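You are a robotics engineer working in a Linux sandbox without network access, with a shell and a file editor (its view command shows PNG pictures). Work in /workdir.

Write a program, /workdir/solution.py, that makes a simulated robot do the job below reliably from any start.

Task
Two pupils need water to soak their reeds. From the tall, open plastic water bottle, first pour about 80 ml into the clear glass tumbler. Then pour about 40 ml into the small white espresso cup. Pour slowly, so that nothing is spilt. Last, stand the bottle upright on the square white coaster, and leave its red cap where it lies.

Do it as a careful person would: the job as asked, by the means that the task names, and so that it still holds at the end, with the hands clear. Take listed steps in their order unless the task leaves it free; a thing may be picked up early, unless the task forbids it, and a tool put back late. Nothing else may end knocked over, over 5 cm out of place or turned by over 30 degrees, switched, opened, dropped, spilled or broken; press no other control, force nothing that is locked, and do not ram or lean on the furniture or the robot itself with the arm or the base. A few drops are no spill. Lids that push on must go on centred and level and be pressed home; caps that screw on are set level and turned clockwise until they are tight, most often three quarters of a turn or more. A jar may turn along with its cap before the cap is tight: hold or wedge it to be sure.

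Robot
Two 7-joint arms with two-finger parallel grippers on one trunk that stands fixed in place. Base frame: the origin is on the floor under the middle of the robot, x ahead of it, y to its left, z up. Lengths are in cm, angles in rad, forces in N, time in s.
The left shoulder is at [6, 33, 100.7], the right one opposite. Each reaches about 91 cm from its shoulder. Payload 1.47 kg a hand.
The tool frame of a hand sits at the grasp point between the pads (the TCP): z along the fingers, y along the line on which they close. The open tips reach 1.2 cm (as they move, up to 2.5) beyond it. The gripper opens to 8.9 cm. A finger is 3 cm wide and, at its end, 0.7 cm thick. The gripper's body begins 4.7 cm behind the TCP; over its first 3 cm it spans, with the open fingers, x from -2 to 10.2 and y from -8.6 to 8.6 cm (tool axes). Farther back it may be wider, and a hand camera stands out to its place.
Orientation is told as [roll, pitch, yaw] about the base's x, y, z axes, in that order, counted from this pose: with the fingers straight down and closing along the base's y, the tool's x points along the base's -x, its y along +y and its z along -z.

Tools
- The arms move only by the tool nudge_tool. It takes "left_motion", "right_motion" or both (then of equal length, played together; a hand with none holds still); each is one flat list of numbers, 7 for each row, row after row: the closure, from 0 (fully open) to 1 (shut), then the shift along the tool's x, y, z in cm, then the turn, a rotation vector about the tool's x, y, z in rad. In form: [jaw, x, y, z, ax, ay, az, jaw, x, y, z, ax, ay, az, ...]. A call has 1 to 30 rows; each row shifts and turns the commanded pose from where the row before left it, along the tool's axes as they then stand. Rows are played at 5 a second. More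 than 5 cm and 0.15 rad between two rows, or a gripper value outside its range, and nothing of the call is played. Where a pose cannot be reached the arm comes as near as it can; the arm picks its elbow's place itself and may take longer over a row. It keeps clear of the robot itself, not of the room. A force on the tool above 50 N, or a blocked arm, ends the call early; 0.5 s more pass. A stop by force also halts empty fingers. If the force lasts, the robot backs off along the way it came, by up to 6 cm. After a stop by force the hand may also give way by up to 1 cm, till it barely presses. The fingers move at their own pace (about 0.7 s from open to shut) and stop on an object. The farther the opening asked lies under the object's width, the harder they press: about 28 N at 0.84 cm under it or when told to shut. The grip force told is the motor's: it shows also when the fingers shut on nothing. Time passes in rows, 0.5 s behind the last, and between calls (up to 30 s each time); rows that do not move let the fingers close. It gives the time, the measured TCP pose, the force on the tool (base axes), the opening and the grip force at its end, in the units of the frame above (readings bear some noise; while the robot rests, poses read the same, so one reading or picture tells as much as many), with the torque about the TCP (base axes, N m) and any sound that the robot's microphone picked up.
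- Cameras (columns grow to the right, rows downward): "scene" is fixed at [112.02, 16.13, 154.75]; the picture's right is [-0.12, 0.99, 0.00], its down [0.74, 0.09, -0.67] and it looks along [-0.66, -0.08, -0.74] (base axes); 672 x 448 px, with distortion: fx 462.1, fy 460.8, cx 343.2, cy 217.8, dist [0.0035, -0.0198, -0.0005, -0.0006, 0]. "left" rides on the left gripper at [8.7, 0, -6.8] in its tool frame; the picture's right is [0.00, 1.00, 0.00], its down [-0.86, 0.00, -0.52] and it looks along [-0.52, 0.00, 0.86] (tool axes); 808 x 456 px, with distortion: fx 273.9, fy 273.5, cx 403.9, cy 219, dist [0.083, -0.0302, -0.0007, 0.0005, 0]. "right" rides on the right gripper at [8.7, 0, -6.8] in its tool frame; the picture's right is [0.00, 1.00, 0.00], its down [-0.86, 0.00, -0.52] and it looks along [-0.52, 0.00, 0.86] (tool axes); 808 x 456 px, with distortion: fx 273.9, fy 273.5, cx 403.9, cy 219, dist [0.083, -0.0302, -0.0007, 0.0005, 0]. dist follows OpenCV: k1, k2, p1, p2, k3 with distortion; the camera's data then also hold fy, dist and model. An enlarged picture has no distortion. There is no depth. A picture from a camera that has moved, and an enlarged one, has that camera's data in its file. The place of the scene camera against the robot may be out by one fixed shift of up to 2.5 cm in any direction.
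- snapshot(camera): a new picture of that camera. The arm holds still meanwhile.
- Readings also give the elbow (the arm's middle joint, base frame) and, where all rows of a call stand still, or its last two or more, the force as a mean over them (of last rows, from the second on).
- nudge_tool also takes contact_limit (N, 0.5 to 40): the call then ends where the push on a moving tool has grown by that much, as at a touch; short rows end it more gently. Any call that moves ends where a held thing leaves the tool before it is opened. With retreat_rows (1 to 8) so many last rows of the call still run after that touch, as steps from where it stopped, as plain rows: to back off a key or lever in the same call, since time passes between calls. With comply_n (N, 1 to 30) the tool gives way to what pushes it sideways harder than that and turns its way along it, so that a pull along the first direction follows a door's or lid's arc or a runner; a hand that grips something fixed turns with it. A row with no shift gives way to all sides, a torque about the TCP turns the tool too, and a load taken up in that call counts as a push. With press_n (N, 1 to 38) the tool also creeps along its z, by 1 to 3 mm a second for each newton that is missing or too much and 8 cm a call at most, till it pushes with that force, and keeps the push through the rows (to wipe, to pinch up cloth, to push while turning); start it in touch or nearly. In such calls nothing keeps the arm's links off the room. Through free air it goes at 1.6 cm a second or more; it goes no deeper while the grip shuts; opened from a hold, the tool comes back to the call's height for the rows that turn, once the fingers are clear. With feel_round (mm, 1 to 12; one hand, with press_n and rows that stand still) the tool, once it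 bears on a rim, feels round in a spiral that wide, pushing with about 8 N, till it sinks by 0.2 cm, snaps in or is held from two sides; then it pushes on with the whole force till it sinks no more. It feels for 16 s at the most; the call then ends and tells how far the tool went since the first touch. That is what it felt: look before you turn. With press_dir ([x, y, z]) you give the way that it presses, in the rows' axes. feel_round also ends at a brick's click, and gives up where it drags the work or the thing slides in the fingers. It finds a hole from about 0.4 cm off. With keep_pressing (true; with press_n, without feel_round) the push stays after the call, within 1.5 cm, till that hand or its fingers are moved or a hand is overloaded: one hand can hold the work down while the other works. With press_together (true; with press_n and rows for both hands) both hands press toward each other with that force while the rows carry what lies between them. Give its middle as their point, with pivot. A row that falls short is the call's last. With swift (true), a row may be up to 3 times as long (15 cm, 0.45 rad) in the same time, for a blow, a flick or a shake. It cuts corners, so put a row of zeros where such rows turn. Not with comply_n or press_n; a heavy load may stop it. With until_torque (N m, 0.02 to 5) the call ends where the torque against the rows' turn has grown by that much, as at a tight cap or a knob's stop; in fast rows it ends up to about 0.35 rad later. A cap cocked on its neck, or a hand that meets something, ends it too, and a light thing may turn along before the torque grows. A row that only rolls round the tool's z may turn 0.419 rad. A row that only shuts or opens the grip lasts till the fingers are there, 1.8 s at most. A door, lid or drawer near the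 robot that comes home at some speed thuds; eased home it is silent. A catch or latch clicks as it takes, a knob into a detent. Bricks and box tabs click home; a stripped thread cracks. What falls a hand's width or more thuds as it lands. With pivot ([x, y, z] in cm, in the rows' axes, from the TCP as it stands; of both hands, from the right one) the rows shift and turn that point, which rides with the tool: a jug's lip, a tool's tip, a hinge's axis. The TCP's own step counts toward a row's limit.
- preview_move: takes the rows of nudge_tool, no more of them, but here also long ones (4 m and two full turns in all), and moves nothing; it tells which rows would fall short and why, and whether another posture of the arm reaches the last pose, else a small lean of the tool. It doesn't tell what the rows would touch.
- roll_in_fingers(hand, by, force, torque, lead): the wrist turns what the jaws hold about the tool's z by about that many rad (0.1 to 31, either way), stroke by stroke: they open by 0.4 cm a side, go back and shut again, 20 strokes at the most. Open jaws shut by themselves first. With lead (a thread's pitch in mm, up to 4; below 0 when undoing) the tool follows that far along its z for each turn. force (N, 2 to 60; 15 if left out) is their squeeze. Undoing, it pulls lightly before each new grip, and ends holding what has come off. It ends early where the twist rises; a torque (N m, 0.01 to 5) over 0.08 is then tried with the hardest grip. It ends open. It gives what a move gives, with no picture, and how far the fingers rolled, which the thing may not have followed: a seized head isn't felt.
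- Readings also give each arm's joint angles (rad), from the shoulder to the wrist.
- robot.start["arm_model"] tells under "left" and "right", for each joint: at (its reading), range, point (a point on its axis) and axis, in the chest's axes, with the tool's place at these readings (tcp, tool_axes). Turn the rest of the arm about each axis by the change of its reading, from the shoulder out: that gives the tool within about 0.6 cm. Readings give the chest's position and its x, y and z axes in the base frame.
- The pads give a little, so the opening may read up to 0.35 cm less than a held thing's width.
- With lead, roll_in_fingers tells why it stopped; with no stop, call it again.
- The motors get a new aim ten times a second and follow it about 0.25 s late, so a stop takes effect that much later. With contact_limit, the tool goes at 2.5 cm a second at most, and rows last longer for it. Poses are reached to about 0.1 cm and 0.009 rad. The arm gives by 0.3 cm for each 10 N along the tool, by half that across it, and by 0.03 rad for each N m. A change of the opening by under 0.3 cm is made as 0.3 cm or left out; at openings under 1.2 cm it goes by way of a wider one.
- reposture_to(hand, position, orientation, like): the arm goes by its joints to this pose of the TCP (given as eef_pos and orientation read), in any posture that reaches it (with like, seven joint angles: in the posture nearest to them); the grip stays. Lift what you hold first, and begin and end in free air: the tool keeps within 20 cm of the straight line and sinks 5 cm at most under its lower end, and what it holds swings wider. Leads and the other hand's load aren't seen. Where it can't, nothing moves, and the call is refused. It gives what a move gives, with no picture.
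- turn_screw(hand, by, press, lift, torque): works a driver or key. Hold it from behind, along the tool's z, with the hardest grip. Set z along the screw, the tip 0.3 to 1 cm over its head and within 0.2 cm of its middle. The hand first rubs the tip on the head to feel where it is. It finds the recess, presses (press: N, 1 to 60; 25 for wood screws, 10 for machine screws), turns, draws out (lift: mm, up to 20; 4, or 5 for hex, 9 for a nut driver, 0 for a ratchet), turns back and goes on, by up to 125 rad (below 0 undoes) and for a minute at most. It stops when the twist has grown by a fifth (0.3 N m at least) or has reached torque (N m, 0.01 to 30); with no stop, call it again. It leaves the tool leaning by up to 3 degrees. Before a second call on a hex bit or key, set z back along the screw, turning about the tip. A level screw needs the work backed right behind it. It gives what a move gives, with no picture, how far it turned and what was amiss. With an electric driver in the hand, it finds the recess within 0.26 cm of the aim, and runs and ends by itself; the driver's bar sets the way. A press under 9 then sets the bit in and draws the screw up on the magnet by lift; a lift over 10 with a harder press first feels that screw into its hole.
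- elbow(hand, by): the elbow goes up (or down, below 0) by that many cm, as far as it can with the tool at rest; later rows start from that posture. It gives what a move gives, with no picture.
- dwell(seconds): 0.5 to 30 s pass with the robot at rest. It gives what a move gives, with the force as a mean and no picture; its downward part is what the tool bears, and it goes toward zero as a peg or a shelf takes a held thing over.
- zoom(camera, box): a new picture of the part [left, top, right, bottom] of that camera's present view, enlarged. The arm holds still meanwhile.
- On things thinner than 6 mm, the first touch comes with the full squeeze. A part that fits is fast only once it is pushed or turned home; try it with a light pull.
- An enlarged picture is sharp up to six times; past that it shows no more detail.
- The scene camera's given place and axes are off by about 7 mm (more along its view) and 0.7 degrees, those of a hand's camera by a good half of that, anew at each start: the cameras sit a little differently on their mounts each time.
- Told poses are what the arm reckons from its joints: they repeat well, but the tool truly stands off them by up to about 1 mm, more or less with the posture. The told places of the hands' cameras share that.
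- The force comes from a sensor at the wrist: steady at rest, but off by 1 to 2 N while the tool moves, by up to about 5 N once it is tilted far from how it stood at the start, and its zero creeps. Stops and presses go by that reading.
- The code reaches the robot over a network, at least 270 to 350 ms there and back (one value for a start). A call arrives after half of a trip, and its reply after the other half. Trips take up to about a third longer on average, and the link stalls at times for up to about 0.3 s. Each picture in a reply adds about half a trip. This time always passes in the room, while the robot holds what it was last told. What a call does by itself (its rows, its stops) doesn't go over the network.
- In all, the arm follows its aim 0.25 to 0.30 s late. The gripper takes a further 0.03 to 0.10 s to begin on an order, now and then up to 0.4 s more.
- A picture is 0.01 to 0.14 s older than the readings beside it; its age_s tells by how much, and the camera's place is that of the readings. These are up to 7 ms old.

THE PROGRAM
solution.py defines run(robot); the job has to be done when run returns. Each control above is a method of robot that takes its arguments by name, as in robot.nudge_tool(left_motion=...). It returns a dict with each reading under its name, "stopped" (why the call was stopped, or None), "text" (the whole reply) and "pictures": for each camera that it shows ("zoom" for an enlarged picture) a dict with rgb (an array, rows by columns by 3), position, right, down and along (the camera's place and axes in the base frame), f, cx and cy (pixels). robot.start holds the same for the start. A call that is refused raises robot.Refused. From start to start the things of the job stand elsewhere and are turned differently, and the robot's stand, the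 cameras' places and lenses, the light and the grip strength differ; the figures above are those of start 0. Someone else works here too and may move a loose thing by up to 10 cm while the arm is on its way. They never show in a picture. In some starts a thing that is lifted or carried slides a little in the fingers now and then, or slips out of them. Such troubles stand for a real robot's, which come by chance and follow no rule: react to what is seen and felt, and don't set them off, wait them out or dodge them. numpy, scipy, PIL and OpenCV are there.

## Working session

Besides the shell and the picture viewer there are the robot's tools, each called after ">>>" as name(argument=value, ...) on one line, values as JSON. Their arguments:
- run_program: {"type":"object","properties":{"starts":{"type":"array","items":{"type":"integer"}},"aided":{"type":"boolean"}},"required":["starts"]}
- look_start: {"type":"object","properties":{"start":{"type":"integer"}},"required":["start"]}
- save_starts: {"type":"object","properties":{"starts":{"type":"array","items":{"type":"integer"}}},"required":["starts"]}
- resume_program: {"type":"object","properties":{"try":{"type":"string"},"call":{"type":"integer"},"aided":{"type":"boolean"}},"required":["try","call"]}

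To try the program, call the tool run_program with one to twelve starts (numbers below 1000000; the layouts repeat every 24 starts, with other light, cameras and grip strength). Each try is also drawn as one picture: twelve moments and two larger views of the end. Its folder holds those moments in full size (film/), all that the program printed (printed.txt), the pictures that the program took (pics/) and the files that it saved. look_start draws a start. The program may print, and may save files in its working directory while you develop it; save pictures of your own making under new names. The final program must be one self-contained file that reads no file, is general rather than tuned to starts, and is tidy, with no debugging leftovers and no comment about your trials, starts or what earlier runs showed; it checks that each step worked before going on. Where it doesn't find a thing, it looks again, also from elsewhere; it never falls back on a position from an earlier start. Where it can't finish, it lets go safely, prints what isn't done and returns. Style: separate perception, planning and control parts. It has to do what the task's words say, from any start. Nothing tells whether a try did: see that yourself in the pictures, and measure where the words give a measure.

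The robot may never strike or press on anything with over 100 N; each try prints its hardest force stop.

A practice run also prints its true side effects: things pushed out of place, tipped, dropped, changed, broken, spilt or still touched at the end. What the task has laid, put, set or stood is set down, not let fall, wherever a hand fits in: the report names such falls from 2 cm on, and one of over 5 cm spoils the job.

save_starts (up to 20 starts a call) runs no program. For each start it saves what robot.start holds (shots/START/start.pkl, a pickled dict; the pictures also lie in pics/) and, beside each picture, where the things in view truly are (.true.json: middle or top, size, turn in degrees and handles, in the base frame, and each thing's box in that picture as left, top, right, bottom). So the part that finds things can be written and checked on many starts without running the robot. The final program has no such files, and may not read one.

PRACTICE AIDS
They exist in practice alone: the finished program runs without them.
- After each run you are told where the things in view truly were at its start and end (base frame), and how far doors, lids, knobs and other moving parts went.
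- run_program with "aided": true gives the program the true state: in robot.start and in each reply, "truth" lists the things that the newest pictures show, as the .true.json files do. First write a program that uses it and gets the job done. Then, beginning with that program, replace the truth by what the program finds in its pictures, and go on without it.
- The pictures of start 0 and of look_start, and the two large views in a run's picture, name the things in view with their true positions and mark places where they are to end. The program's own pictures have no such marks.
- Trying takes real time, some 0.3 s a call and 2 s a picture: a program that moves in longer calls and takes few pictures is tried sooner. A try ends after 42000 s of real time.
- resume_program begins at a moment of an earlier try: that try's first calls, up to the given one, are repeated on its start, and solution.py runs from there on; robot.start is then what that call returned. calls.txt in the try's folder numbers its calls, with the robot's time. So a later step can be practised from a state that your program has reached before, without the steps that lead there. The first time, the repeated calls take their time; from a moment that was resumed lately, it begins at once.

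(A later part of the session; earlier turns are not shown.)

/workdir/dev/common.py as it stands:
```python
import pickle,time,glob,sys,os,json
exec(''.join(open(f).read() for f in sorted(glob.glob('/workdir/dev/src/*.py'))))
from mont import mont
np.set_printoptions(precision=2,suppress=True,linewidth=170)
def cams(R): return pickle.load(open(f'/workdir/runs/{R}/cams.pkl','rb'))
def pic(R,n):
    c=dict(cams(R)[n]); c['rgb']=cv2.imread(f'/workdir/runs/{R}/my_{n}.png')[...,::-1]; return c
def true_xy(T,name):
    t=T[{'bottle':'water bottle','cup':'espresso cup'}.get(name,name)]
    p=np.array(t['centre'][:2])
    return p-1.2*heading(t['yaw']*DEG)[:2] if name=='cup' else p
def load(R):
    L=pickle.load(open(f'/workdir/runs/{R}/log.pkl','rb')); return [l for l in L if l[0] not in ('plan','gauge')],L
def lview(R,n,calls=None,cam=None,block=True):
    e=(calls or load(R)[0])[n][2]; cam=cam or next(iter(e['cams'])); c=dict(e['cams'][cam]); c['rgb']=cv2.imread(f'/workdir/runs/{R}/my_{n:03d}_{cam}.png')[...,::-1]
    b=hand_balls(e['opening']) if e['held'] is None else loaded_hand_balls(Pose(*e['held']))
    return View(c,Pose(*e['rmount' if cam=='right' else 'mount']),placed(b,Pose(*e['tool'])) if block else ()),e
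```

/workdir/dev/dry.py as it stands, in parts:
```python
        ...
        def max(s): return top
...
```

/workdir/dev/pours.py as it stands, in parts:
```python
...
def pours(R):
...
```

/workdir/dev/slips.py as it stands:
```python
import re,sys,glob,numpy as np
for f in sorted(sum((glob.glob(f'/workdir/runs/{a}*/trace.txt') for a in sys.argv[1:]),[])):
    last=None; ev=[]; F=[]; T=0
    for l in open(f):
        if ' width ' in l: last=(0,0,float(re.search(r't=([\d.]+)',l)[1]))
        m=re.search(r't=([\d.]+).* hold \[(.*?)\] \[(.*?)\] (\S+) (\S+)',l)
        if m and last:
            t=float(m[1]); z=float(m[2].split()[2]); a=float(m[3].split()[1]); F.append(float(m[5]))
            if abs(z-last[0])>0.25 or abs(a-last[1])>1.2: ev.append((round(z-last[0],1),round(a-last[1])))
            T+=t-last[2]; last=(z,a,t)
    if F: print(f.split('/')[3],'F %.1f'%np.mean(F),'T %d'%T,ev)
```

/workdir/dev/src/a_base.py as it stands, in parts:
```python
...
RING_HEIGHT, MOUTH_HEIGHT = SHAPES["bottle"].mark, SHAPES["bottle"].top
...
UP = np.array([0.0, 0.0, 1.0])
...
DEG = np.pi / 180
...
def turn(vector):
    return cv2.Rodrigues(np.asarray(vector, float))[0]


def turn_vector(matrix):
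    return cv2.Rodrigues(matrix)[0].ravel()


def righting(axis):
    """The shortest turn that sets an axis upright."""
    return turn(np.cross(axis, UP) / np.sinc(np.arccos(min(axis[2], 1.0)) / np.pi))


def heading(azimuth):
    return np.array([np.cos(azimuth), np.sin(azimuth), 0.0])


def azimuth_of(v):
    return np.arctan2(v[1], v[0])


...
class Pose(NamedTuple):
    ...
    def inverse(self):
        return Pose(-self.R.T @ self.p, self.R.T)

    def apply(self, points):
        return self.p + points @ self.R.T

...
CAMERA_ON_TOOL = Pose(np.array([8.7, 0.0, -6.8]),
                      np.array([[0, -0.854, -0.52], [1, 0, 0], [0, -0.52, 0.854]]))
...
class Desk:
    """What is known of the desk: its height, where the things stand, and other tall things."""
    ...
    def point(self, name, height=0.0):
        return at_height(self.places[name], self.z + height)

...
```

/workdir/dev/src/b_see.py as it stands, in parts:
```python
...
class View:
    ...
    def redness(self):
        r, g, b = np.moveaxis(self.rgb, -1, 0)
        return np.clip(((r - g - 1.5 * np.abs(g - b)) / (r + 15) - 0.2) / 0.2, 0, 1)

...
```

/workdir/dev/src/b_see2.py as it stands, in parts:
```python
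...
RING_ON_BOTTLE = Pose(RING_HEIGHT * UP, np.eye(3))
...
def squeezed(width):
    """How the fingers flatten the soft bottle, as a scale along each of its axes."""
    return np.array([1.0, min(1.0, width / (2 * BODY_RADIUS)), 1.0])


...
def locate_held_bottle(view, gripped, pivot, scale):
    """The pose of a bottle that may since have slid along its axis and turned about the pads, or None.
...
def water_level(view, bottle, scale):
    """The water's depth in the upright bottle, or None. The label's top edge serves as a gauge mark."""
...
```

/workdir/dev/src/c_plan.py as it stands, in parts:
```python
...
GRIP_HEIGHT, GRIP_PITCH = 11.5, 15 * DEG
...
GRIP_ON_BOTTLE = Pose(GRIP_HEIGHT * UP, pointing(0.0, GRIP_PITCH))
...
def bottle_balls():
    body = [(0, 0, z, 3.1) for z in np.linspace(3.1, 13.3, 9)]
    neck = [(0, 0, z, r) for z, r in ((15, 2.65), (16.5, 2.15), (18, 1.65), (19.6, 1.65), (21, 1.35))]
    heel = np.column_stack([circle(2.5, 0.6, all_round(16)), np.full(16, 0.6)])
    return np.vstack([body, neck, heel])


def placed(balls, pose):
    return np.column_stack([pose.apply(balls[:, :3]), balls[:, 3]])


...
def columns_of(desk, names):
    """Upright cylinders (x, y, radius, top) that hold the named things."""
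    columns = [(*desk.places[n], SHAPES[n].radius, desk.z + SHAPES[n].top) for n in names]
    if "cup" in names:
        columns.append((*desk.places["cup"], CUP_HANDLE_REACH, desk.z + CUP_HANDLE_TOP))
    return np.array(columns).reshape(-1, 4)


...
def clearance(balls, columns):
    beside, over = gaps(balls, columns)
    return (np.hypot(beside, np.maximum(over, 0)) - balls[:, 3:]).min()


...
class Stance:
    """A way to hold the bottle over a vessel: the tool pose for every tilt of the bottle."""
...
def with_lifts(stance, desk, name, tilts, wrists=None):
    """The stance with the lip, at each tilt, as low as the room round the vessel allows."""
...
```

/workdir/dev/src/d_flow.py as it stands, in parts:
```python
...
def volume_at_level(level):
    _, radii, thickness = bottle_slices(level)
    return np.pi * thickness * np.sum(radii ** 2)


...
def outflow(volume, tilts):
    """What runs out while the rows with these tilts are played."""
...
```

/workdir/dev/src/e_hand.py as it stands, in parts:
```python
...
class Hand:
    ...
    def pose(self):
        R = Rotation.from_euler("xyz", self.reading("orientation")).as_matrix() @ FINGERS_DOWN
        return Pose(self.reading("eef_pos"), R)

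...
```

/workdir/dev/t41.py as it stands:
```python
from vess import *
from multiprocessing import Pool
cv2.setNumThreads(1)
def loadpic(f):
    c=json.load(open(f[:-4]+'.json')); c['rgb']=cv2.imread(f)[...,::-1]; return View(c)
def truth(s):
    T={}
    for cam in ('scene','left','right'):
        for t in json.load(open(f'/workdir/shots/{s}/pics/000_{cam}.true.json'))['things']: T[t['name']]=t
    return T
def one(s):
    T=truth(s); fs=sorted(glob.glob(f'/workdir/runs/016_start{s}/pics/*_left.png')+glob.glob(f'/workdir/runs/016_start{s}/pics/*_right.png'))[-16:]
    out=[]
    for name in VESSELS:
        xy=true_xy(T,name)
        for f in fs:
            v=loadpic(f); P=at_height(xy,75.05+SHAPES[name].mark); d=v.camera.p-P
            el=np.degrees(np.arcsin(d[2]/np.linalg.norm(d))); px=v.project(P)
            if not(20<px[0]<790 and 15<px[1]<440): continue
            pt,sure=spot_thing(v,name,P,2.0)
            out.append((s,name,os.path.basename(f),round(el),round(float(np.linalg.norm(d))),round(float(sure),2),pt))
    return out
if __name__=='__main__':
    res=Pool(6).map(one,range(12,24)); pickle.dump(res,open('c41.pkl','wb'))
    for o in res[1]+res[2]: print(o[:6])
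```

```bash
cd /workdir/dev && cat > off.py <<'E'
from t41 import *
def holds(R,verbose=True):
    """ring fits for all left pictures of an unlogged run"""
    out=[]; gripped=GRIP_ON_BOTTLE.inverse(); scale=squeezed(5.6)
    for f in sorted(glob.glob(f'/workdir/runs/{R}/pics/*.png')):
        n=os.path.basename(f)[:-4]
        if 'left' in n:
            v=loadpic(f); tool=v.told@CAMERA_ON_TOOL.inverse()
            if v.redness()[:,300:500].sum()<1500: b=None; continue
            b=locate_held_bottle(v,tool@gripped,tool.p,scale)
            if b is None: continue
            held=tool.inverse()@b; r=GRIP_ON_BOTTLE@held
            ring=(held@RING_ON_BOTTLE).p
            out.append((n,tool,held))
            if verbose: print(n,'z %.1f'%tool.p[2],'tilt %.1f'%(np.arccos(min(1,b.R[2,2]))/DEG),'shift',r.apply(GRIP_HEIGHT*UP)-GRIP_HEIGHT*UP,'turn',turn_vector(r.R)/DEG,'ring',np.array2string(ring,precision=3))
        elif 'zoom' in n and out and b is not None:
            v=loadpic(f); b=Pose(b.p,b.R); ring=(b@RING_ON_BOTTLE).p; Rr=righting(b.R[:,2])@b.R; b2=Pose(ring-RING_HEIGHT*UP,Rr)
            l=water_level(v,b2,scale)
            if verbose: print('     ',n,'level',l and round(volume_at_level(l),1))
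    return out
if __name__=='__main__':
    for R in sys.argv[1:]: print(R); holds(R)
E
python off.py 018_start77069 018_start2875 018_start312648 018_start33518
```

```text
018_start77069
033_left z 87.7 tilt 2.3 shift [ 2.65  0.1  -0.63] turn [ 0.51  2.28 -0.03] ring [ 7.978 -0.025  0.938]
035_left z 86.7 tilt 2.8 shift [-0.98  0.04  0.29] turn [0.34 2.83 0.01] ring [ 7.939  0.01  -2.724]
048_left z 86.8 tilt 1.1 shift [-0.19  0.03  0.12] turn [0.43 0.63 0.  ] ring [ 7.909  0.028 -2.223]
050_left z 88.2 tilt 1.1 shift [-0.17  0.03  0.11] turn [0.4  0.56 0.  ] ring [ 7.905  0.023 -2.213]
053_left z 103.9 tilt 1.0 shift [-0.15  0.03 -0.01] turn [0.15 0.29 0.  ] ring [ 7.782 -0.012 -2.197]
      054_zoom level 285.5
056_left z 103.9 tilt 1.0 shift [-0.17  0.02 -0.01] turn [ 0.08  0.4  -0.  ] ring [ 7.784 -0.012 -2.208]
      057_zoom level 285.5
062_left z 104.0 tilt 51.1 shift [ 0.18 -0.   -0.41] turn [  0. -23.  -0.] ring [ 6.027  0.    -4.708]
065_left z 104.0 tilt 1.6 shift [ 0.18  0.   -0.41] turn [  0. -23.   0.] ring [ 6.027 -0.    -4.708]
067_left z 104.0 tilt 2.6 shift [ 0.26 -0.   -0.61] turn [ -0.  -23.5   0. ] ring [ 5.821  0.    -4.63 ]
097_left z 87.7 tilt 2.3 shift [ 2.76  0.12 -0.63] turn [ 0.17  2.12 -0.01] ring [ 7.998 -0.092  1.024]
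100_left z 86.6 tilt 2.7 shift [-0.92  0.07  0.35] turn [ 0.03  2.61 -0.01] ring [ 8.008 -0.062 -2.714]
111_left z 86.7 tilt 1.0 shift [-0.23  0.04  0.16] turn [0.39 0.35 0.01] ring [ 7.926  0.018 -2.308]
113_left z 88.1 tilt 1.0 shift [-0.21  0.04  0.15] turn [0.39 0.25 0.01] ring [ 7.923  0.015 -2.299]
115_left z 104.0 tilt 1.0 shift [-0.16  0.05  0.14] turn [0.43 0.05 0.01] ring [ 7.92   0.012 -2.284]
120_left z 104.0 tilt 64.3 shift [-0.18  0.05  0.14] turn [0.44 0.11 0.01] ring [ 7.918  0.014 -2.291]
122_left z 91.7 tilt 64.4 shift [-0.21  0.06  0.15] turn [0.49 0.24 0.01] ring [ 7.918  0.011 -2.299]
124_left z 85.5 tilt 73.4 shift [-0.2   0.05  0.15] turn [0.45 0.23 0.01] ring [ 7.919  0.01  -2.3  ]
129_left z 91.7 tilt 64.2 shift [-0.19  0.07  0.14] turn [0.52 0.18 0.01] ring [ 7.916  0.008 -2.294]
132_left z 103.9 tilt 1.1 shift [-0.26  0.04  0.06] turn [ 0.15 -0.57  0.  ] ring [ 7.792 -0.02  -2.439]
      133_zoom level 209.7
135_left z 103.9 tilt 1.0 shift [-0.31  0.03  0.02] turn [ 0.22 -0.42  0.01] ring [ 7.743  0.002 -2.461]
      136_zoom level 209.4
139_left z 103.9 tilt 61.8 shift [-0.42  0.01 -0.85] turn [ 0.04 -3.8   0.01] ring [ 6.737 -0.005 -2.791]
141_left z 88.2 tilt 62.0 shift [-0.43  0.05 -0.85] turn [ 0.29 -3.71  0.02] ring [ 6.741 -0.006 -2.797]
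143_left z 103.9 tilt 1.2 shift [-0.45  0.05 -0.84] turn [ 0.33 -3.65  0.02] ring [ 6.747 -0.007 -2.807]
146_left z 104.0 tilt 63.8 shift [-0.45  0.01 -0.85] turn [ 0.07 -3.59  0.01] ring [ 6.741 -0.005 -2.802]
148_left z 88.5 tilt 63.9 shift [-0.43  0.03 -0.85] turn [ 0.2  -3.76  0.02] ring [ 6.737 -0.004 -2.797]
150_left z 85.0 tilt 76.3 shift [-0.43 -0.01 -0.85] turn [-0.1  -3.72 -0.01] ring [ 6.736 -0.006 -2.796]
155_left z 88.6 tilt 64.6 shift [-0.42  0.04 -0.85] turn [ 0.26 -3.8   0.02] ring [ 6.736 -0.004 -2.799]
157_left z 103.9 tilt 1.2 shift [-0.46  0.06 -0.84] turn [ 0.33 -3.59  0.02] ring [ 6.749 -0.008 -2.811]
      158_zoom level 151.9
161_left z 103.9 tilt 1.0 shift [-0.47  0.01 -0.84] turn [ 0.03 -3.55 -0.  ] ring [ 6.746 -0.008 -2.809]
      162_zoom level 155.1
165_left z 103.8 tilt 1.0 shift [-0.46  0.04 -0.84] turn [ 0.27 -3.56  0.01] ring [ 6.746 -0.006 -2.806]
168_left z 92.9 tilt 1.0 shift [-0.46  0.05 -0.84] turn [ 0.28 -3.54  0.02] ring [ 6.746 -0.007 -2.806]
018_start2875
035_left z 86.5 tilt 2.7 shift [-0.95 -0.2   0.17] turn [0.24 2.9  0.03] ring [ 7.834  0.232 -2.66 ]
047_left z 86.4 tilt 1.0 shift [-0.1  -0.18  0.06] turn [ 0.25  0.73 -0.  ] ring [ 7.881  0.213 -2.111]
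049_left z 87.9 tilt 1.0 shift [-0.09 -0.18  0.06] turn [ 0.25  0.65 -0.  ] ring [ 7.88   0.213 -2.107]
052_left z 103.8 tilt 1.2 shift [-0.08 -0.17  0.06] turn [0.29 0.61 0.  ] ring [ 7.88   0.214 -2.104]
      053_zoom level 273.4
056_left z 103.8 tilt 1.0 shift [-0.1  -0.19  0.06] turn [ 0.16  0.72 -0.  ] ring [ 7.881  0.212 -2.113]
      057_zoom level 273.2
061_left z 103.9 tilt 64.8 shift [-0.13 -0.17  0.07] turn [ 0.28  0.79 -0.  ] ring [ 7.883  0.211 -2.129]
064_left z 91.6 tilt 64.6 shift [-0.12 -0.17  0.07] turn [0.25 0.77 0.  ] ring [ 7.883  0.21  -2.126]
066_left z 86.0 tilt 74.2 shift [-0.13 -0.17  0.07] turn [0.29 0.84 0.  ] ring [ 7.883  0.21  -2.124]
072_left z 91.5 tilt 64.5 shift [-0.12 -0.18  0.07] turn [0.23 0.74 0.  ] ring [ 7.883  0.207 -2.126]
075_left z 103.8 tilt 1.0 shift [-0.1  -0.18  0.06] turn [0.2  0.66 0.  ] ring [ 7.882  0.207 -2.118]
      076_zoom level 192.2
078_left z 103.8 tilt 1.0 shift [-0.09 -0.2   0.06] turn [0.01 0.62 0.  ] ring [ 7.879  0.206 -2.111]
      079_zoom level 191.6
082_left z 103.8 tilt 1.1 shift [-0.1  -0.17  0.06] turn [ 0.27  0.69 -0.  ] ring [ 7.882  0.21  -2.116]
      083_zoom level 190.2
086_left z 103.8 tilt 64.0 shift [-0.11 -0.19  0.06] turn [0.16 0.77 0.  ] ring [ 7.879  0.21  -2.114]
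      087_zoom level None
089_left z 88.1 tilt 64.4 shift [-0.09 -0.19  0.06] turn [ 0.14  0.67 -0.  ] ring [ 7.877  0.208 -2.107]
092_left z 84.8 tilt 77.7 shift [-0.11 -0.2   0.06] turn [0.06 0.75 0.  ] ring [ 7.878  0.207 -2.112]
097_left z 88.0 tilt 64.5 shift [-0.12 -0.18  0.06] turn [0.15 0.77 0.  ] ring [ 7.88   0.205 -2.121]
100_left z 103.7 tilt 1.0 shift [-0.1  -0.19  0.07] turn [0.09 0.65 0.  ] ring [ 7.881  0.204 -2.124]
      101_zoom level 145.6
103_left z 103.7 tilt 1.2 shift [-0.15 -0.19  0.07] turn [0.08 0.88 0.  ] ring [ 7.882  0.204 -2.138]
      104_zoom level 143.6
108_left z 103.7 tilt 1.1 shift [-0.11 -0.17  0.07] turn [ 0.21  0.7  -0.  ] ring [ 7.883  0.202 -2.125]
111_left z 91.8 tilt 1.0 shift [-0.11 -0.18  0.07] turn [ 0.17  0.69 -0.  ] ring [ 7.882  0.202 -2.125]
018_start312648
018_start33518
064_left z 91.6 tilt 51.3 shift [ 0.73 -0.   -1.77] turn [  0.  -22.5   0. ] ring [ 4.902  0.    -3.761]
067_left z 103.9 tilt 2.6 shift [ 0.88 -0.   -1.94] turn [  0.  -24.5   0. ] ring [ 4.605  0.    -3.796]
069_left z 103.8 tilt 4.1 shift [ 1.18 -0.   -2.42] turn [ -0. -26.   0.] ring [ 4.082  0.    -3.548]
131_left z 103.8 tilt 20.1 shift [ 1.78 -0.   -2.96] turn [ -0. -31.  -0.] ring [ 3.222  0.    -3.337]
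134_left z 103.9 tilt 3.7 shift [ 1.56 -0.   -2.93] turn [ -0. -28.  -0.] ring [ 3.495  0.    -3.259]
```

```bash
cd /workdir/dev && python slips.py 00 01; cat > t45.py <<'E'
from off import *
H={n:(t,h) for n,t,h in holds('018_start19422')}
T=truth(6); desk=Desk(75.0,{'cup':true_xy(T,'cup'),'tumbler':true_xy(T,'tumbler')}); print(desk.places)
t67,h67=H['067_left']; t73,h73=H['073_left']
cup=columns_of(desk,['cup'])[:1]
b=t67@h67; az=azimuth_of(b.R[:,2]); tilt=np.arccos(b.R[2,2])
lean=turn(az*UP)@turn([0,tilt,0]); spin=turn_vector(lean.T@b.R)[2]; print('az',az/DEG,'spin',spin/DEG,'tilt',tilt/DEG)
st=Stance(desk.point('tumbler',9.5)-1.3*heading(az),az,spin,h67); st=with_lifts(st,desk,'tumbler',np.linspace(64,90,9)*DEG); print(np.array(st.lifts))
for t in (90,85,80,75,70,64):
    p=st.pose(t*DEG); print(t,'clearance to the cup: planned %.1f slipped %.1f'%tuple(clearance(placed(bottle_balls(),p@h),cup) for h in (h67,h73)))
E
python t45.py | tail -62
```

```text
007_start4 F 11.2 T 61 [(-0.2, -4), (-0.5, -1)]
008_start4 F 10.7 T 214 [(-0.6, -2), (-0.2, -10), (-0.0, -3)]
009_start1 F 11.0 T 156 [(-0.1, -4), (-0.6, -2)]
009_start5 F 12.2 T 224 [(-0.2, -10), (-0.3, 0), (-0.8, -6), (-0.0, -4), (-0.6, -3), (-0.2, -5), (-0.6, -1)]
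009_start6 F 15.3 T 157 []
010_start0 F 13.7 T 121 []
010_start10 F 12.5 T 177 [(-0.1, -3), (-0.1, -4), (-0.0, -3), (-0.3, 0), (-0.2, -2), (-0.6, -1)]
010_start11 F 10.9 T 53 [(-0.1, -6), (-0.4, -10), (0.1, -4)]
010_start7 F 17.8 T 122 []
010_start8 F 13.0 T 120 []
010_start9 F 11.5 T 118 []
011_start11 F 11.0 T 69 [(-0.2, -22)]
011_start26 F 13.9 T 157 [(-0.1, -20), (-0.6, -4), (-0.3, -2), (-1.5, -6)]
011_start27 F 12.4 T 177 [(0.0, -4), (-0.4, -2), (-0.4, -2), (-1.7, -9), (-2.5, -12), (-0.3, -2), (-0.2, -1)]
011_start33 F 17.4 T 134 []
012_start11 F 11.5 T 117 []
012_start26 F 13.9 T 223 [(-0.3, -21), (-0.3, -2), (-0.0, -4), (-0.3, 0), (-0.0, -5)]
012_start27 F 12.5 T 156 [(-0.6, -3), (-0.1, -3), (-0.3, -6), (-0.6, -6)]
012_start3 F 15.7 T 167 []
012_start4 F 10.7 T 304 [(-0.2, -7), (-0.2, -4), (-0.2, -5), (-0.1, -6), (-0.9, -5), (-0.3, -13), (-1.3, -8), (-1.2, -4), (-0.4, -5), (-1.1, -10), (-0.1, -4), (0.1, -8), (-0.1, 2), (-0.5, -1), (-0.4, -1)]
012_start5 F 12.3 T 207 [(-0.3, 0), (-0.8, -25), (-0.2, -5), (-0.0, -3), (-0.4, -6), (-0.8, -2), (0.0, -4)]
013_start26 F 19.7 T 20 [(-0.8, -9), (-0.6, -14), (-0.3, 0)]
013_start27 F 19.7 T 222 [(-0.2, -6), (-0.7, -3), (0.0, -3)]
013_start4 F 20.9 T 94 []
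013_start5 F 17.6 T 98 [(-0.1, -4), (-0.3, -2)]
014_start0 F 7.8 T 125 [(-0.2, -19)]
014_start11 F 5.9 T 149 [(-0.3, -14), (-0.1, -5), (-0.3, -14), (-0.1, -7)]
014_start7 F 5.8 T 149 [(-0.1, -20), (-0.1, -12)]
014_start9 F 6.1 T 34 [(-0.1, -21)]
015_start24 F 13.8 T 159 []
015_start25 F 12.9 T 191 [(-1.4, -2), (-0.0, -3), (-0.5, -2), (-0.6, -1)]
015_start28 F 15.3 T 152 []
015_start29 F 13.1 T 130 [(-0.2, -20), (-0.1, -4), (-1.0, -3)]
015_start30 F 13.2 T 331 [(-0.2, -8), (-0.1, -8), (-0.0, -5), (-0.1, -8), (-0.0, -10), (-0.1, -13), (0.0, -7), (0.0, -3), (-0.1, -3), (-0.2, -8), (-0.2, -4), (-0.9, -8), (-0.4, -9), (-0.7, -2), (-0.1, -3), (0.1, -3), (-0.1, 3), (-0.4, -1)]
015_start31 F 13.0 T 185 [(-0.1, -21), (-0.6, -1)]
015_start32 F 13.4 T 159 [(-0.3, -1), (-0.3, -6), (-0.1, -6), (-0.0, -9), (-0.6, -2), (-0.1, -2)]
015_start34 F 11.7 T 119 []
015_start35 F 13.0 T 122 [(-1.0, 0), (-0.2, -6), (-0.0, -4), (-0.4, -2), (-0.2, -1)]
056_left z 103.9 tilt 1.0 shift [ 0.16 -0.14 -0.58] turn [-0.08  1.04 -0.  ] ring [ 7.337  0.132 -1.647]
      057_zoom level 235.6
062_left z 104.0 tilt 64.2 shift [ 0.15 -0.13 -0.58] turn [-0.03  1.04 -0.  ] ring [ 7.339  0.127 -1.658]
065_left z 91.7 tilt 64.1 shift [ 0.16 -0.14 -0.58] turn [-0.07  1.02 -0.  ] ring [ 7.338  0.126 -1.656]
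067_left z 88.1 tilt 75.8 shift [ 0.14 -0.13 -0.58] turn [-0.05  1.06  0.  ] ring [ 7.338  0.125 -1.663]
073_left z 91.8 tilt 58.0 shift [ 0.28 -0.15 -0.49] turn [-0.03 -8.88 -0.01] ring [ 7.004  0.15  -2.882]
075_left z 103.9 tilt 2.2 shift [ 0.14 -0.14 -1.  ] turn [ -0.03 -11.65  -0.  ] ring [ 6.309  0.132 -3.243]
078_left z 104.0 tilt 1.7 shift [ 0.13 -0.13 -1.  ] turn [ -0.01 -11.61  -0.  ] ring [ 6.309  0.132 -3.244]
106_left z 87.7 tilt 2.5 shift [ 3.06 -0.03 -1.25] turn [-0.17  2.46  0.01] ring [7.486 0.001 1.519]
109_left z 86.6 tilt 2.9 shift [-0.58 -0.05 -0.29] turn [-0.12  3.01  0.  ] ring [ 7.492  0.037 -2.163]
120_left z 86.8 tilt 1.0 shift [ 0.13 -0.14 -0.61] turn [-0.04  0.52 -0.  ] ring [ 7.29  0.13 -1.74]
122_left z 88.2 tilt 1.0 shift [ 0.14 -0.14 -0.61] turn [-0.04  0.5  -0.  ] ring [ 7.289  0.13  -1.737]
124_left z 103.9 tilt 6.4 shift [-0.27 -0.15 -4.13] turn [-0.25 -6.11  0.48] ring [ 3.491  0.116 -2.109]
126_left z 103.9 tilt 1.7 shift [-0.26 -0.16 -4.13] turn [-0.34 -6.19  0.42] ring [ 3.489  0.115 -2.108]
154_left z 87.7 tilt 2.5 shift [ 3.1  -0.06 -1.24] turn [-0.16  2.32  0.01] ring [7.51  0.035 1.537]
156_left z 86.6 tilt 2.9 shift [-0.55 -0.04 -0.26] turn [-0.2   2.79  0.  ] ring [ 7.518  0.016 -2.173]
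167_left z 86.7 tilt 1.0 shift [ 0.17 -0.13 -0.56] turn [-0.1   0.48 -0.  ] ring [ 7.336  0.12  -1.724]
169_left z 88.2 tilt 1.0 shift [ 0.18 -0.14 -0.57] turn [-0.11  0.45 -0.  ] ring [ 7.334  0.121 -1.716]
171_left z 103.9 tilt 1.1 shift [ 0.19 -0.14 -0.57] turn [-0.12  0.38 -0.  ] ring [ 7.332  0.12  -1.71 ]
      172_zoom level 235.8
175_left z 103.9 tilt 1.1 shift [ 0.16 -0.14 -0.57] turn [-0.14  0.53  0.  ] ring [ 7.335  0.119 -1.722]
      176_zoom level 234.7
179_left z 103.9 tilt 63.1 shift [ 0.09 -0.14 -0.97] turn [-0.11 -1.57 -0.  ] ring [ 6.844  0.123 -1.97 ]
      180_zoom level None
183_left z 91.7 tilt 62.9 shift [ 0.08 -0.14 -0.97] turn [-0.14 -1.53 -0.  ] ring [ 6.846  0.12  -1.973]
185_left z 88.1 tilt 75.5 shift [ 0.07 -0.14 -0.98] turn [-0.16 -1.43 -0.  ] ring [ 6.843  0.117 -1.969]
190_left z 91.9 tilt 63.2 shift [ 0.14 -0.14 -0.99] turn [-0.19 -3.2  -0.01] ring [ 6.772  0.114 -2.137]
192_left z 103.9 tilt 1.2 shift [ 0.14 -0.16 -0.99] turn [-0.29 -3.24 -0.01] ring [ 6.775  0.117 -2.14 ]
      193_zoom level 169.2
195_left z 103.9 tilt 1.1 shift [ 0.14 -0.15 -0.99] turn [-0.23 -3.26 -0.01] ring [ 6.775  0.117 -2.142]
      196_zoom level 168.4
199_left z 104.0 tilt 63.7 shift [ 0.15 -0.14 -0.99] turn [-0.17 -3.32 -0.01] ring [ 6.773  0.117 -2.141]
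      200_zoom level None
202_left z 91.9 tilt 61.9 shift [ 0.08 -0.14 -1.11] turn [-0.26 -7.73 -0.02] ring [ 6.419  0.102 -2.77 ]
204_left z 87.7 tilt 78.1 shift [ 0.09 -0.15 -1.11] turn [-0.38 -7.8  -0.03] ring [ 6.412  0.101 -2.764]
208_left z 91.9 tilt 64.5 shift [ 0.07 -0.12 -1.11] turn [-0.08 -7.71 -0.01] ring [ 6.414  0.104 -2.768]
210_left z 103.9 tilt 1.4 shift [ 0.07 -0.12 -1.11] turn [-0.05 -7.71 -0.  ] ring [ 6.416  0.108 -2.768]
212_left z 103.9 tilt 1.3 shift [ 0.08 -0.13 -1.11] turn [-0.19 -7.72 -0.01] ring [ 6.416  0.108 -2.768]
240_left z 86.6 tilt 2.9 shift [-0.53 -0.05 -0.23] turn [-0.15  3.07  0.  ] ring [ 7.563  0.027 -2.128]
251_left z 86.7 tilt 1.1 shift [ 0.18 -0.13 -0.56] turn [ 0.    0.76 -0.  ] ring [ 7.355  0.13  -1.676]
253_left z 88.2 tilt 1.1 shift [ 0.18 -0.13 -0.56] turn [-0.01  0.78 -0.  ] ring [ 7.355  0.129 -1.674]
255_left z 103.9 tilt 1.2 shift [ 0.19 -0.13 -0.56] turn [-0.01  0.71 -0.  ] ring [ 7.353  0.128 -1.668]
      256_zoom level 154.0
258_left z 103.9 tilt 1.2 shift [ 0.17 -0.14 -0.56] turn [-0.09  0.8  -0.  ] ring [ 7.355  0.127 -1.677]
      259_zoom level 153.7
263_left z 104.0 tilt 63.6 shift [ 0.11 -0.13 -0.88] turn [-0.06 -0.19 -0.  ] ring [ 6.996  0.122 -1.787]
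      264_zoom level None
267_left z 103.9 tilt 2.1 shift [ 0.07 -0.14 -1.22] turn [-0.1  -1.67 -0.  ] ring [ 6.598  0.124 -1.938]
      268_zoom level None
270_left z 104.0 tilt 1.9 shift [ 0.03 -0.15 -1.22] turn [-0.21 -1.42 -0.  ] ring [ 6.599  0.118 -1.941]
272_left z 104.0 tilt 1.7 shift [ 0.04 -0.14 -1.22] turn [-0.16 -1.42 -0.  ] ring [ 6.598  0.117 -1.94 ]
      273_zoom level None
277_left z 103.8 tilt 2.6 shift [-0.05 -0.12 -1.86] turn [ 0.07 -3.12  0.  ] ring [ 5.888  0.132 -2.082]
{'cup': array([82.79, 25.5 ]), 'tumbler': array([78.4,  9. ])}
az -90.67657622699771 spin 49.65648537543688 tilt 75.79334091008566
[8.3  7.26 6.18 5.03 3.83 2.6  1.42 1.1  1.  ]
90 clearance to the cup: planned 3.0 slipped 1.9
85 clearance to the cup: planned 1.9 slipped 0.7
80 clearance to the cup: planned 1.8 slipped 0.5
75 clearance to the cup: planned 2.1 slipped 0.6
70 clearance to the cup: planned 2.2 slipped 0.5
64 clearance to the cup: planned 1.8 slipped 0.3
```

```bash
cd /workdir/dev && cp -r src src_v1 && grep -l choose_stance t*.py; cat $(grep -l choose_stance t*.py | tail -1); cat ed.py dry.py; nproc; cat > t46.py <<'E'
from pours import *
rows=[]
for R in [os.path.basename(r) for r in sorted(glob.glob('/workdir/runs/012*')+glob.glob('/workdir/runs/015*'))]:
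    calls,L=load(R)
    for p in pours(R):
        if p['left'] is None: continue
        k=p['rows'][0][0]
        g=max(i for i in range(k) if not calls[i][2].get('held'))+1
        h0=Pose(*calls[g][2]['held']); h=p['held']
        rel=h0.inverse()@h; tv=turn_vector(rel.R)/DEG
        piv=h0.inverse().p; r0=RING_HEIGHT*UP-piv; r1=rel.apply(RING_HEIGHT*UP)-piv
        pitch=(np.arctan2(r1[0],r1[2])-np.arctan2(r0[0],r0[2]))/DEG; roll=-(r1[1]-r0[1])/np.linalg.norm(r1)/DEG
        slide=np.linalg.norm(r0)-np.linalg.norm(r1)
        def tilt(rx,ry): return np.arccos((p['tool'].R@h0.R@turn(np.array([rx,ry,0])*DEG))[2,2])/DEG
        t0=tilt(tv[0],tv[1]); got=p['v']-p['left']
        bs=np.arange(-3,3.1,0.25); bias=np.interp(got,[outflow(p['v'],p['tilts']+b*DEG) for b in bs],bs)
        chg=(np.arccos((p['tool']@p['held_after']).R[2,2])-np.arccos((p['tool']@p['held']).R[2,2]))/DEG
        i=0; off=[]
        for c,n,a,b,_,_ in p['rows']: off.append(b-p['tilts'][i+n-1]/DEG); i+=n
        side=np.sign((p['tool'].R[:,1])[2])
        print(R[4:],'side %d V %.0f want %.0f got %.1f rows %d | bias %.2f | roll-> %.2f pitch-> %.2f slide %.2f turn %.1f | during %.2f off %s'%(side,p['v'],p['a'],got,len(p['tilts']),bias,tilt(roll,tv[1])-t0,tilt(tv[0],pitch)-t0,slide,tv[1],chg,np.round(off,2)))
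        rows.append((bias,tilt(roll,tv[1])-t0,tilt(tv[0],pitch)-t0,slide,tv[1],np.mean(off),chg,p['a']))
A=np.array(rows); A=A[abs(A[:,6])<0.5]; print(len(A),'rms',A[:,0].std(),A[:,0].mean())
for cols in ([1],[2],[3],[5],[1,2],[1,2,5],[1,2,3,4,5]):
    X=np.c_[A[:,cols],np.ones(len(A))]; c=np.linalg.lstsq(X,A[:,0],rcond=None)[0]; print(cols,c,(A[:,0]-X@c).std())
E
python t46.py
```

```text
t18.py
t6.py
import pickle,time
exec(open('/workdir/dev/src/a_base.py').read()+open('/workdir/dev/src/c_plan.py').read())
from truth import *
from mont import *
import lib0
np.set_printoptions(precision=2,suppress=True,linewidth=150)
def true_desk(T):
    d=Desk(75.0,{'bottle':np.array(T['water bottle']['centre'][:2]),'tumbler':np.array(T['tumbler']['centre'][:2]),'coaster':np.array(T['coaster']['centre'][:2])})
    c=T['espresso cup']; d.places['cup']=np.array(c['centre'][:2])-1.2*heading(c['yaw']*DEG)[:2]
    if 'cork phone stand' in T:
        s=T['cork phone stand']; u=heading(s['yaw']*DEG)[:2]; v=heading(s['yaw']*DEG+np.pi/2)[:2]
        d.clutter=np.array([[*(s['centre'][:2]+a*u+b*v),0.5,75+np.interp(b,[-2,2,4,4.1],[3,13.2,13.2,2])] for a in np.linspace(-3.3,3.3,8) for b in range(-5,6)])
    return d
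if __name__=='__main__':
  R='/workdir/runs/003_start0'; C=pickle.load(open(R+'/cams.pkl','rb')); L=pickle.load(open(R+'/log.pkl','rb')); arm=Arm(start(0),'left'); out=[]
  for n,i in (('r0',9),('r1',20),('s1',110)):
    c=C[n]; im=cv2.imread(f'{R}/my_{n}.png'); im=cv2.resize(im,None,fx=2,fy=2); r=L[i][2]; P=Pose(*lib0.pose(r,'left'))
    for b in np.vstack([placed(hand_balls(5.5),P),arm.wrist_balls(np.array(r['left_joint angles']))]):
        d=unit(b[:3]-c['position']);u=unit(np.cross(d,UP));w=np.cross(u,d);a=all_round(40)[:,None]
        cv2.polylines(im,[(lib0.project(c,b[:3]+b[3]*(np.cos(a)*u+np.sin(a)*w))*2).astype(np.int32)],True,(0,200,0),1)
    out.append(im[:600,:950] if n!='s1' else im[296:,600:])
  mont(out,'m1.png',3,0.7)
  for s in range(12):
    st=start(s); arm=Arm(st,'left'); desk=true_desk(truth(s)); t0=time.time()
    q=arm.solve(viewing_pose(np.array([50,22,118.]),[72,8,78]),np.array([0.3,0.2,0,1.8,0,-0.3,0.]))
    az=choose_side(arm,q,desk,desk.point('bottle'),lambda g:[backed_off(g,d) for d in (17,14,11,8,6,0)])
    g=upright(desk.point('bottle'),az)@GRIP_ON_BOTTLE
    S=arm.trace([backed_off(g,d) for d in (17,14,11,8,6,0)]+[raised(g,desk)],q); q=S[-1][1]
    print(s,st['left_joint angles'],'az',round(az/DEG),'room',round(least_clearance(arm,S,hand_balls(OPEN_WIDTH),obstacles(desk)[:-1]),1),round(least_clearance(arm,S,hand_balls(OPEN_WIDTH),obstacles(desk)[-1:]),1))
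    for name,on in (('tumbler',81),('cup',85)):
        tl=np.linspace(on-12,on+9,8)*DEG
        sc=choose_stance(arm,q,desk,name,GRIP_ON_BOTTLE.inverse(),tl,(on+1.5)*DEG)
        S=arm.trace(sc.way_in(tl[0],desk)+[sc.pose(t) for t in tl],q)
        print('    ',name,round(sc.azimuth/DEG),round(sc.spin/DEG),np.array(sc.lifts),S[-1][1],round(arm.strain(S[-1][1]),2))
        q=arm.trace(sc.way_in(tl[0],desk)[:1],q)[-1][1]
    az=choose_side(arm,q,desk,desk.point('coaster',0.3),lambda g:[raised(g,desk),g,backed_off(g,6),raised(backed_off(g,8),desk)])
    print('     place',round(az/DEG),round(time.time()-t0,1))
def sub(f,a,b,n=1):
    f=f if '/' in f or f.endswith('.py') else [g for g in __import__('glob').glob('/workdir/dev/src/*.py') if g.split('/')[-1][:-3].endswith(f)][0]
    s=open(f).read(); assert s.count(a)==n,(f,s.count(a),a); open(f,'w').write(s.replace(a,b))
_pt=plan_tilts
def plan_tilts(v,a):
    class A(np.ndarray):
        def max(s): return top
    top=_pt(v,a).max(); return np.array([tilt_for(JOB[0].volume)-RUN_UP-2*DEG]*2).view(A)
def _book(j,name,amount): j.poured[name]+=amount
Job.book=_book
2
start11 side -1 V 287 want 80 got 76.8 rows 50 | bias -0.22 | roll-> 0.02 pitch-> -0.01 slide -0.02 turn 0.0 | during -0.04 off [-0.29  0.2 ]
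start11 side -1 V 210 want 40 got 35.9 rows 35 | bias -0.23 | roll-> 0.04 pitch-> -0.02 slide 0.00 turn 0.0 | during -0.13 off [-0.18 -0.11]
start26 side -1 V 237 want 80 got 54.5 rows 50 | bias -1.24 | roll-> 0.61 pitch-> -0.14 slide 0.31 turn -2.1 | during -1.70 off [0.25 0.01]
start26 side -1 V 182 want 25 got 26.6 rows 29 | bias 0.14 | roll-> 0.41 pitch-> 0.01 slide 0.24 turn -4.8 | during -0.05 off [-0.15]
start27 side -1 V 240 want 80 got 80.1 rows 50 | bias 0.02 | roll-> -0.04 pitch-> 0.09 slide 0.73 turn -3.2 | during -0.01 off [-0.01 -0.2 ]
start27 side -1 V 160 want 40 got 37.6 rows 35 | bias -0.02 | roll-> -0.32 pitch-> 0.38 slide 0.05 turn -0.1 | during -0.17 off [ 0.11 -0.02]
start3 side -1 V 242 want 80 got 71.1 rows 50 | bias -0.42 | roll-> 0.05 pitch-> -0.08 slide -0.01 turn -0.1 | during -0.26 off [-0.02  0.01]
start3 side -1 V 171 want 9 got 8.8 rows 22 | bias 0.04 | roll-> -0.02 pitch-> -0.01 slide 0.00 turn -0.1 | during -0.01 off [0.1]
start3 side -1 V 162 want 40 got 35.0 rows 35 | bias -0.19 | roll-> -0.17 pitch-> -0.19 slide -0.03 turn -0.1 | during 0.02 off [0.06 0.06]
start4 side -1 V 236 want 80 got 81.1 rows 50 | bias 0.08 | roll-> -0.15 pitch-> -0.90 slide 1.19 turn -4.2 | during -0.06 off [-0.06 -0.03]
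start4 side -1 V 155 want 40 got 33.9 rows 35 | bias -0.25 | roll-> -0.34 pitch-> -1.39 slide 1.10 turn -9.6 | during -1.76 off [-0.02  0.14]
start4 side -1 V 121 want 6 got 9.8 rows 21 | bias 0.83 | roll-> -0.02 pitch-> -0.11 slide 0.42 turn -1.4 | during -0.00 off [0.03]
start5 side -1 V 225 want 80 got 75.0 rows 50 | bias -0.20 | roll-> -0.29 pitch-> 0.23 slide -0.06 turn 0.1 | during -2.96 off [-0.23 -0.11]
start5 side -1 V 150 want 40 got 41.7 rows 35 | bias 0.27 | roll-> -0.09 pitch-> 0.12 slide 0.83 turn -6.6 | during -0.04 off [-0.11  0.32]
start24 side -1 V 225 want 80 got 76.9 rows 50 | bias -0.11 | roll-> 0.14 pitch-> 0.26 slide 0.06 turn 0.2 | during -0.10 off [-0.19  0.12]
start24 side -1 V 149 want 40 got 34.5 rows 35 | bias -0.20 | roll-> 0.21 pitch-> 0.53 slide 0.02 turn 0.1 | during -0.16 off [-0.07  0.02]
start24 side -1 V 114 want 6 got 4.5 rows 21 | bias -0.08 | roll-> 0.22 pitch-> 0.39 slide 0.01 turn 0.1 | during -0.05 off [0.13]
start25 side -1 V 209 want 80 got 79.7 rows 50 | bias 0.07 | roll-> -0.55 pitch-> -0.22 slide 0.10 turn -0.4 | during -0.11 off [-0.21 -0.01]
start25 side -1 V 129 want 40 got 34.7 rows 35 | bias -0.15 | roll-> -0.25 pitch-> -1.14 slide 0.60 turn -5.5 | during -0.44 off [-0.05  0.11]
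start25 side -1 V 94 want 5 got 4.3 rows 21 | bias -0.04 | roll-> -0.34 pitch-> 0.25 slide -0.00 turn 0.2 | during -0.18 off [0.02]
start28 side -1 V 222 want 80 got 78.4 rows 50 | bias -0.03 | roll-> -0.19 pitch-> 0.45 slide 0.02 turn -0.0 | during -0.06 off [-0.25  0.12]
start28 side -1 V 144 want 40 got 35.8 rows 35 | bias -0.10 | roll-> -0.30 pitch-> 0.37 slide 0.01 turn 0.0 | during 0.05 off [0.06 0.28]
start28 side -1 V 108 want 4 got 4.4 rows 20 | bias 0.22 | roll-> -0.23 pitch-> 0.58 slide 0.05 turn -0.1 | during -0.06 off [0.14]
start29 side -1 V 255 want 80 got 81.3 rows 50 | bias 0.05 | roll-> 0.29 pitch-> 0.38 slide 0.02 turn 0.0 | during 0.07 off [-0.33 -0.05]
start29 side -1 V 174 want 40 got 38.8 rows 35 | bias 0.03 | roll-> 0.38 pitch-> -0.71 slide 0.13 turn -4.5 | during -0.15 off [-0.11  0.08]
start30 side -1 V 270 want 80 got 43.2 rows 50 | bias -1.86 | roll-> -0.47 pitch-> 0.12 slide 0.04 turn 0.1 | during -1.71 off [-0.22 -0.2 ]
start30 side -1 V 227 want 37 got 39.6 rows 33 | bias 0.15 | roll-> -0.33 pitch-> -0.38 slide 0.04 turn -5.8 | during -0.01 off [0.22 0.  ]
start30 side -1 V 187 want 40 got 43.2 rows 35 | bias 0.27 | roll-> -0.22 pitch-> 2.08 slide 0.92 turn -4.7 | during 0.06 off [-0.03  0.05]
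start31 side -1 V 230 want 80 got 76.8 rows 50 | bias -0.12 | roll-> -0.73 pitch-> 0.16 slide 0.08 turn -0.3 | during -0.01 off [-0.23  0.05]
start31 side -1 V 153 want 40 got 32.1 rows 35 | bias -0.37 | roll-> -0.34 pitch-> -1.10 slide 0.06 turn -1.1 | during -0.29 off [-0.1   0.06]
start31 side -1 V 121 want 8 got 4.6 rows 22 | bias -0.52 | roll-> -0.47 pitch-> -0.94 slide 0.11 turn -1.1 | during -0.23 off [0.19]
start32 side -1 V 259 want 80 got 82.5 rows 50 | bias 0.10 | roll-> -0.38 pitch-> -0.49 slide 0.30 turn -1.5 | during -0.04 off [-0.15  0.08]
start32 side -1 V 176 want 40 got 39.4 rows 35 | bias 0.06 | roll-> -0.36 pitch-> -0.04 slide 0.03 turn -2.2 | during 0.01 off [-0.3  0.1]
start34 side -1 V 219 want 80 got 79.1 rows 50 | bias 0.01 | roll-> -0.29 pitch-> -0.11 slide 0.01 turn 0.2 | during -0.10 off [-0.25 -0.12]
start34 side -1 V 140 want 40 got 38.8 rows 35 | bias 0.11 | roll-> -0.02 pitch-> 0.24 slide 0.03 turn 0.0 | during 0.00 off [-0.09 -0.14]
start35 side -1 V 287 want 80 got 86.1 rows 50 | bias 0.22 | roll-> -0.74 pitch-> 0.13 slide 0.93 turn -0.4 | during 0.11 off [-0.04 -0.06]
start35 side -1 V 201 want 40 got 39.8 rows 35 | bias 0.03 | roll-> -1.09 pitch-> -0.36 slide 1.10 turn -5.9 | during -1.61 off [0.02 0.07]
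32 rms 0.2403891376938277 -0.004038764772431971
[1] [ 0.02 -0.  ] 0.2403238096574999
[2] [ 0.12 -0.  ] 0.22906944637560936
[3] [ 0.3  -0.07] 0.21791251130122205
[5] [-0.14 -0.01] 0.23996690359571057
[1, 2] [-0.01  0.12 -0.01] 0.22905598778460243
[1, 2, 5] [-0.01  0.12 -0.12 -0.01] 0.22875659447152139
[1, 2, 3, 4, 5] [-0.    0.14  0.2  -0.02 -0.16 -0.09] 0.20192705686389475
```

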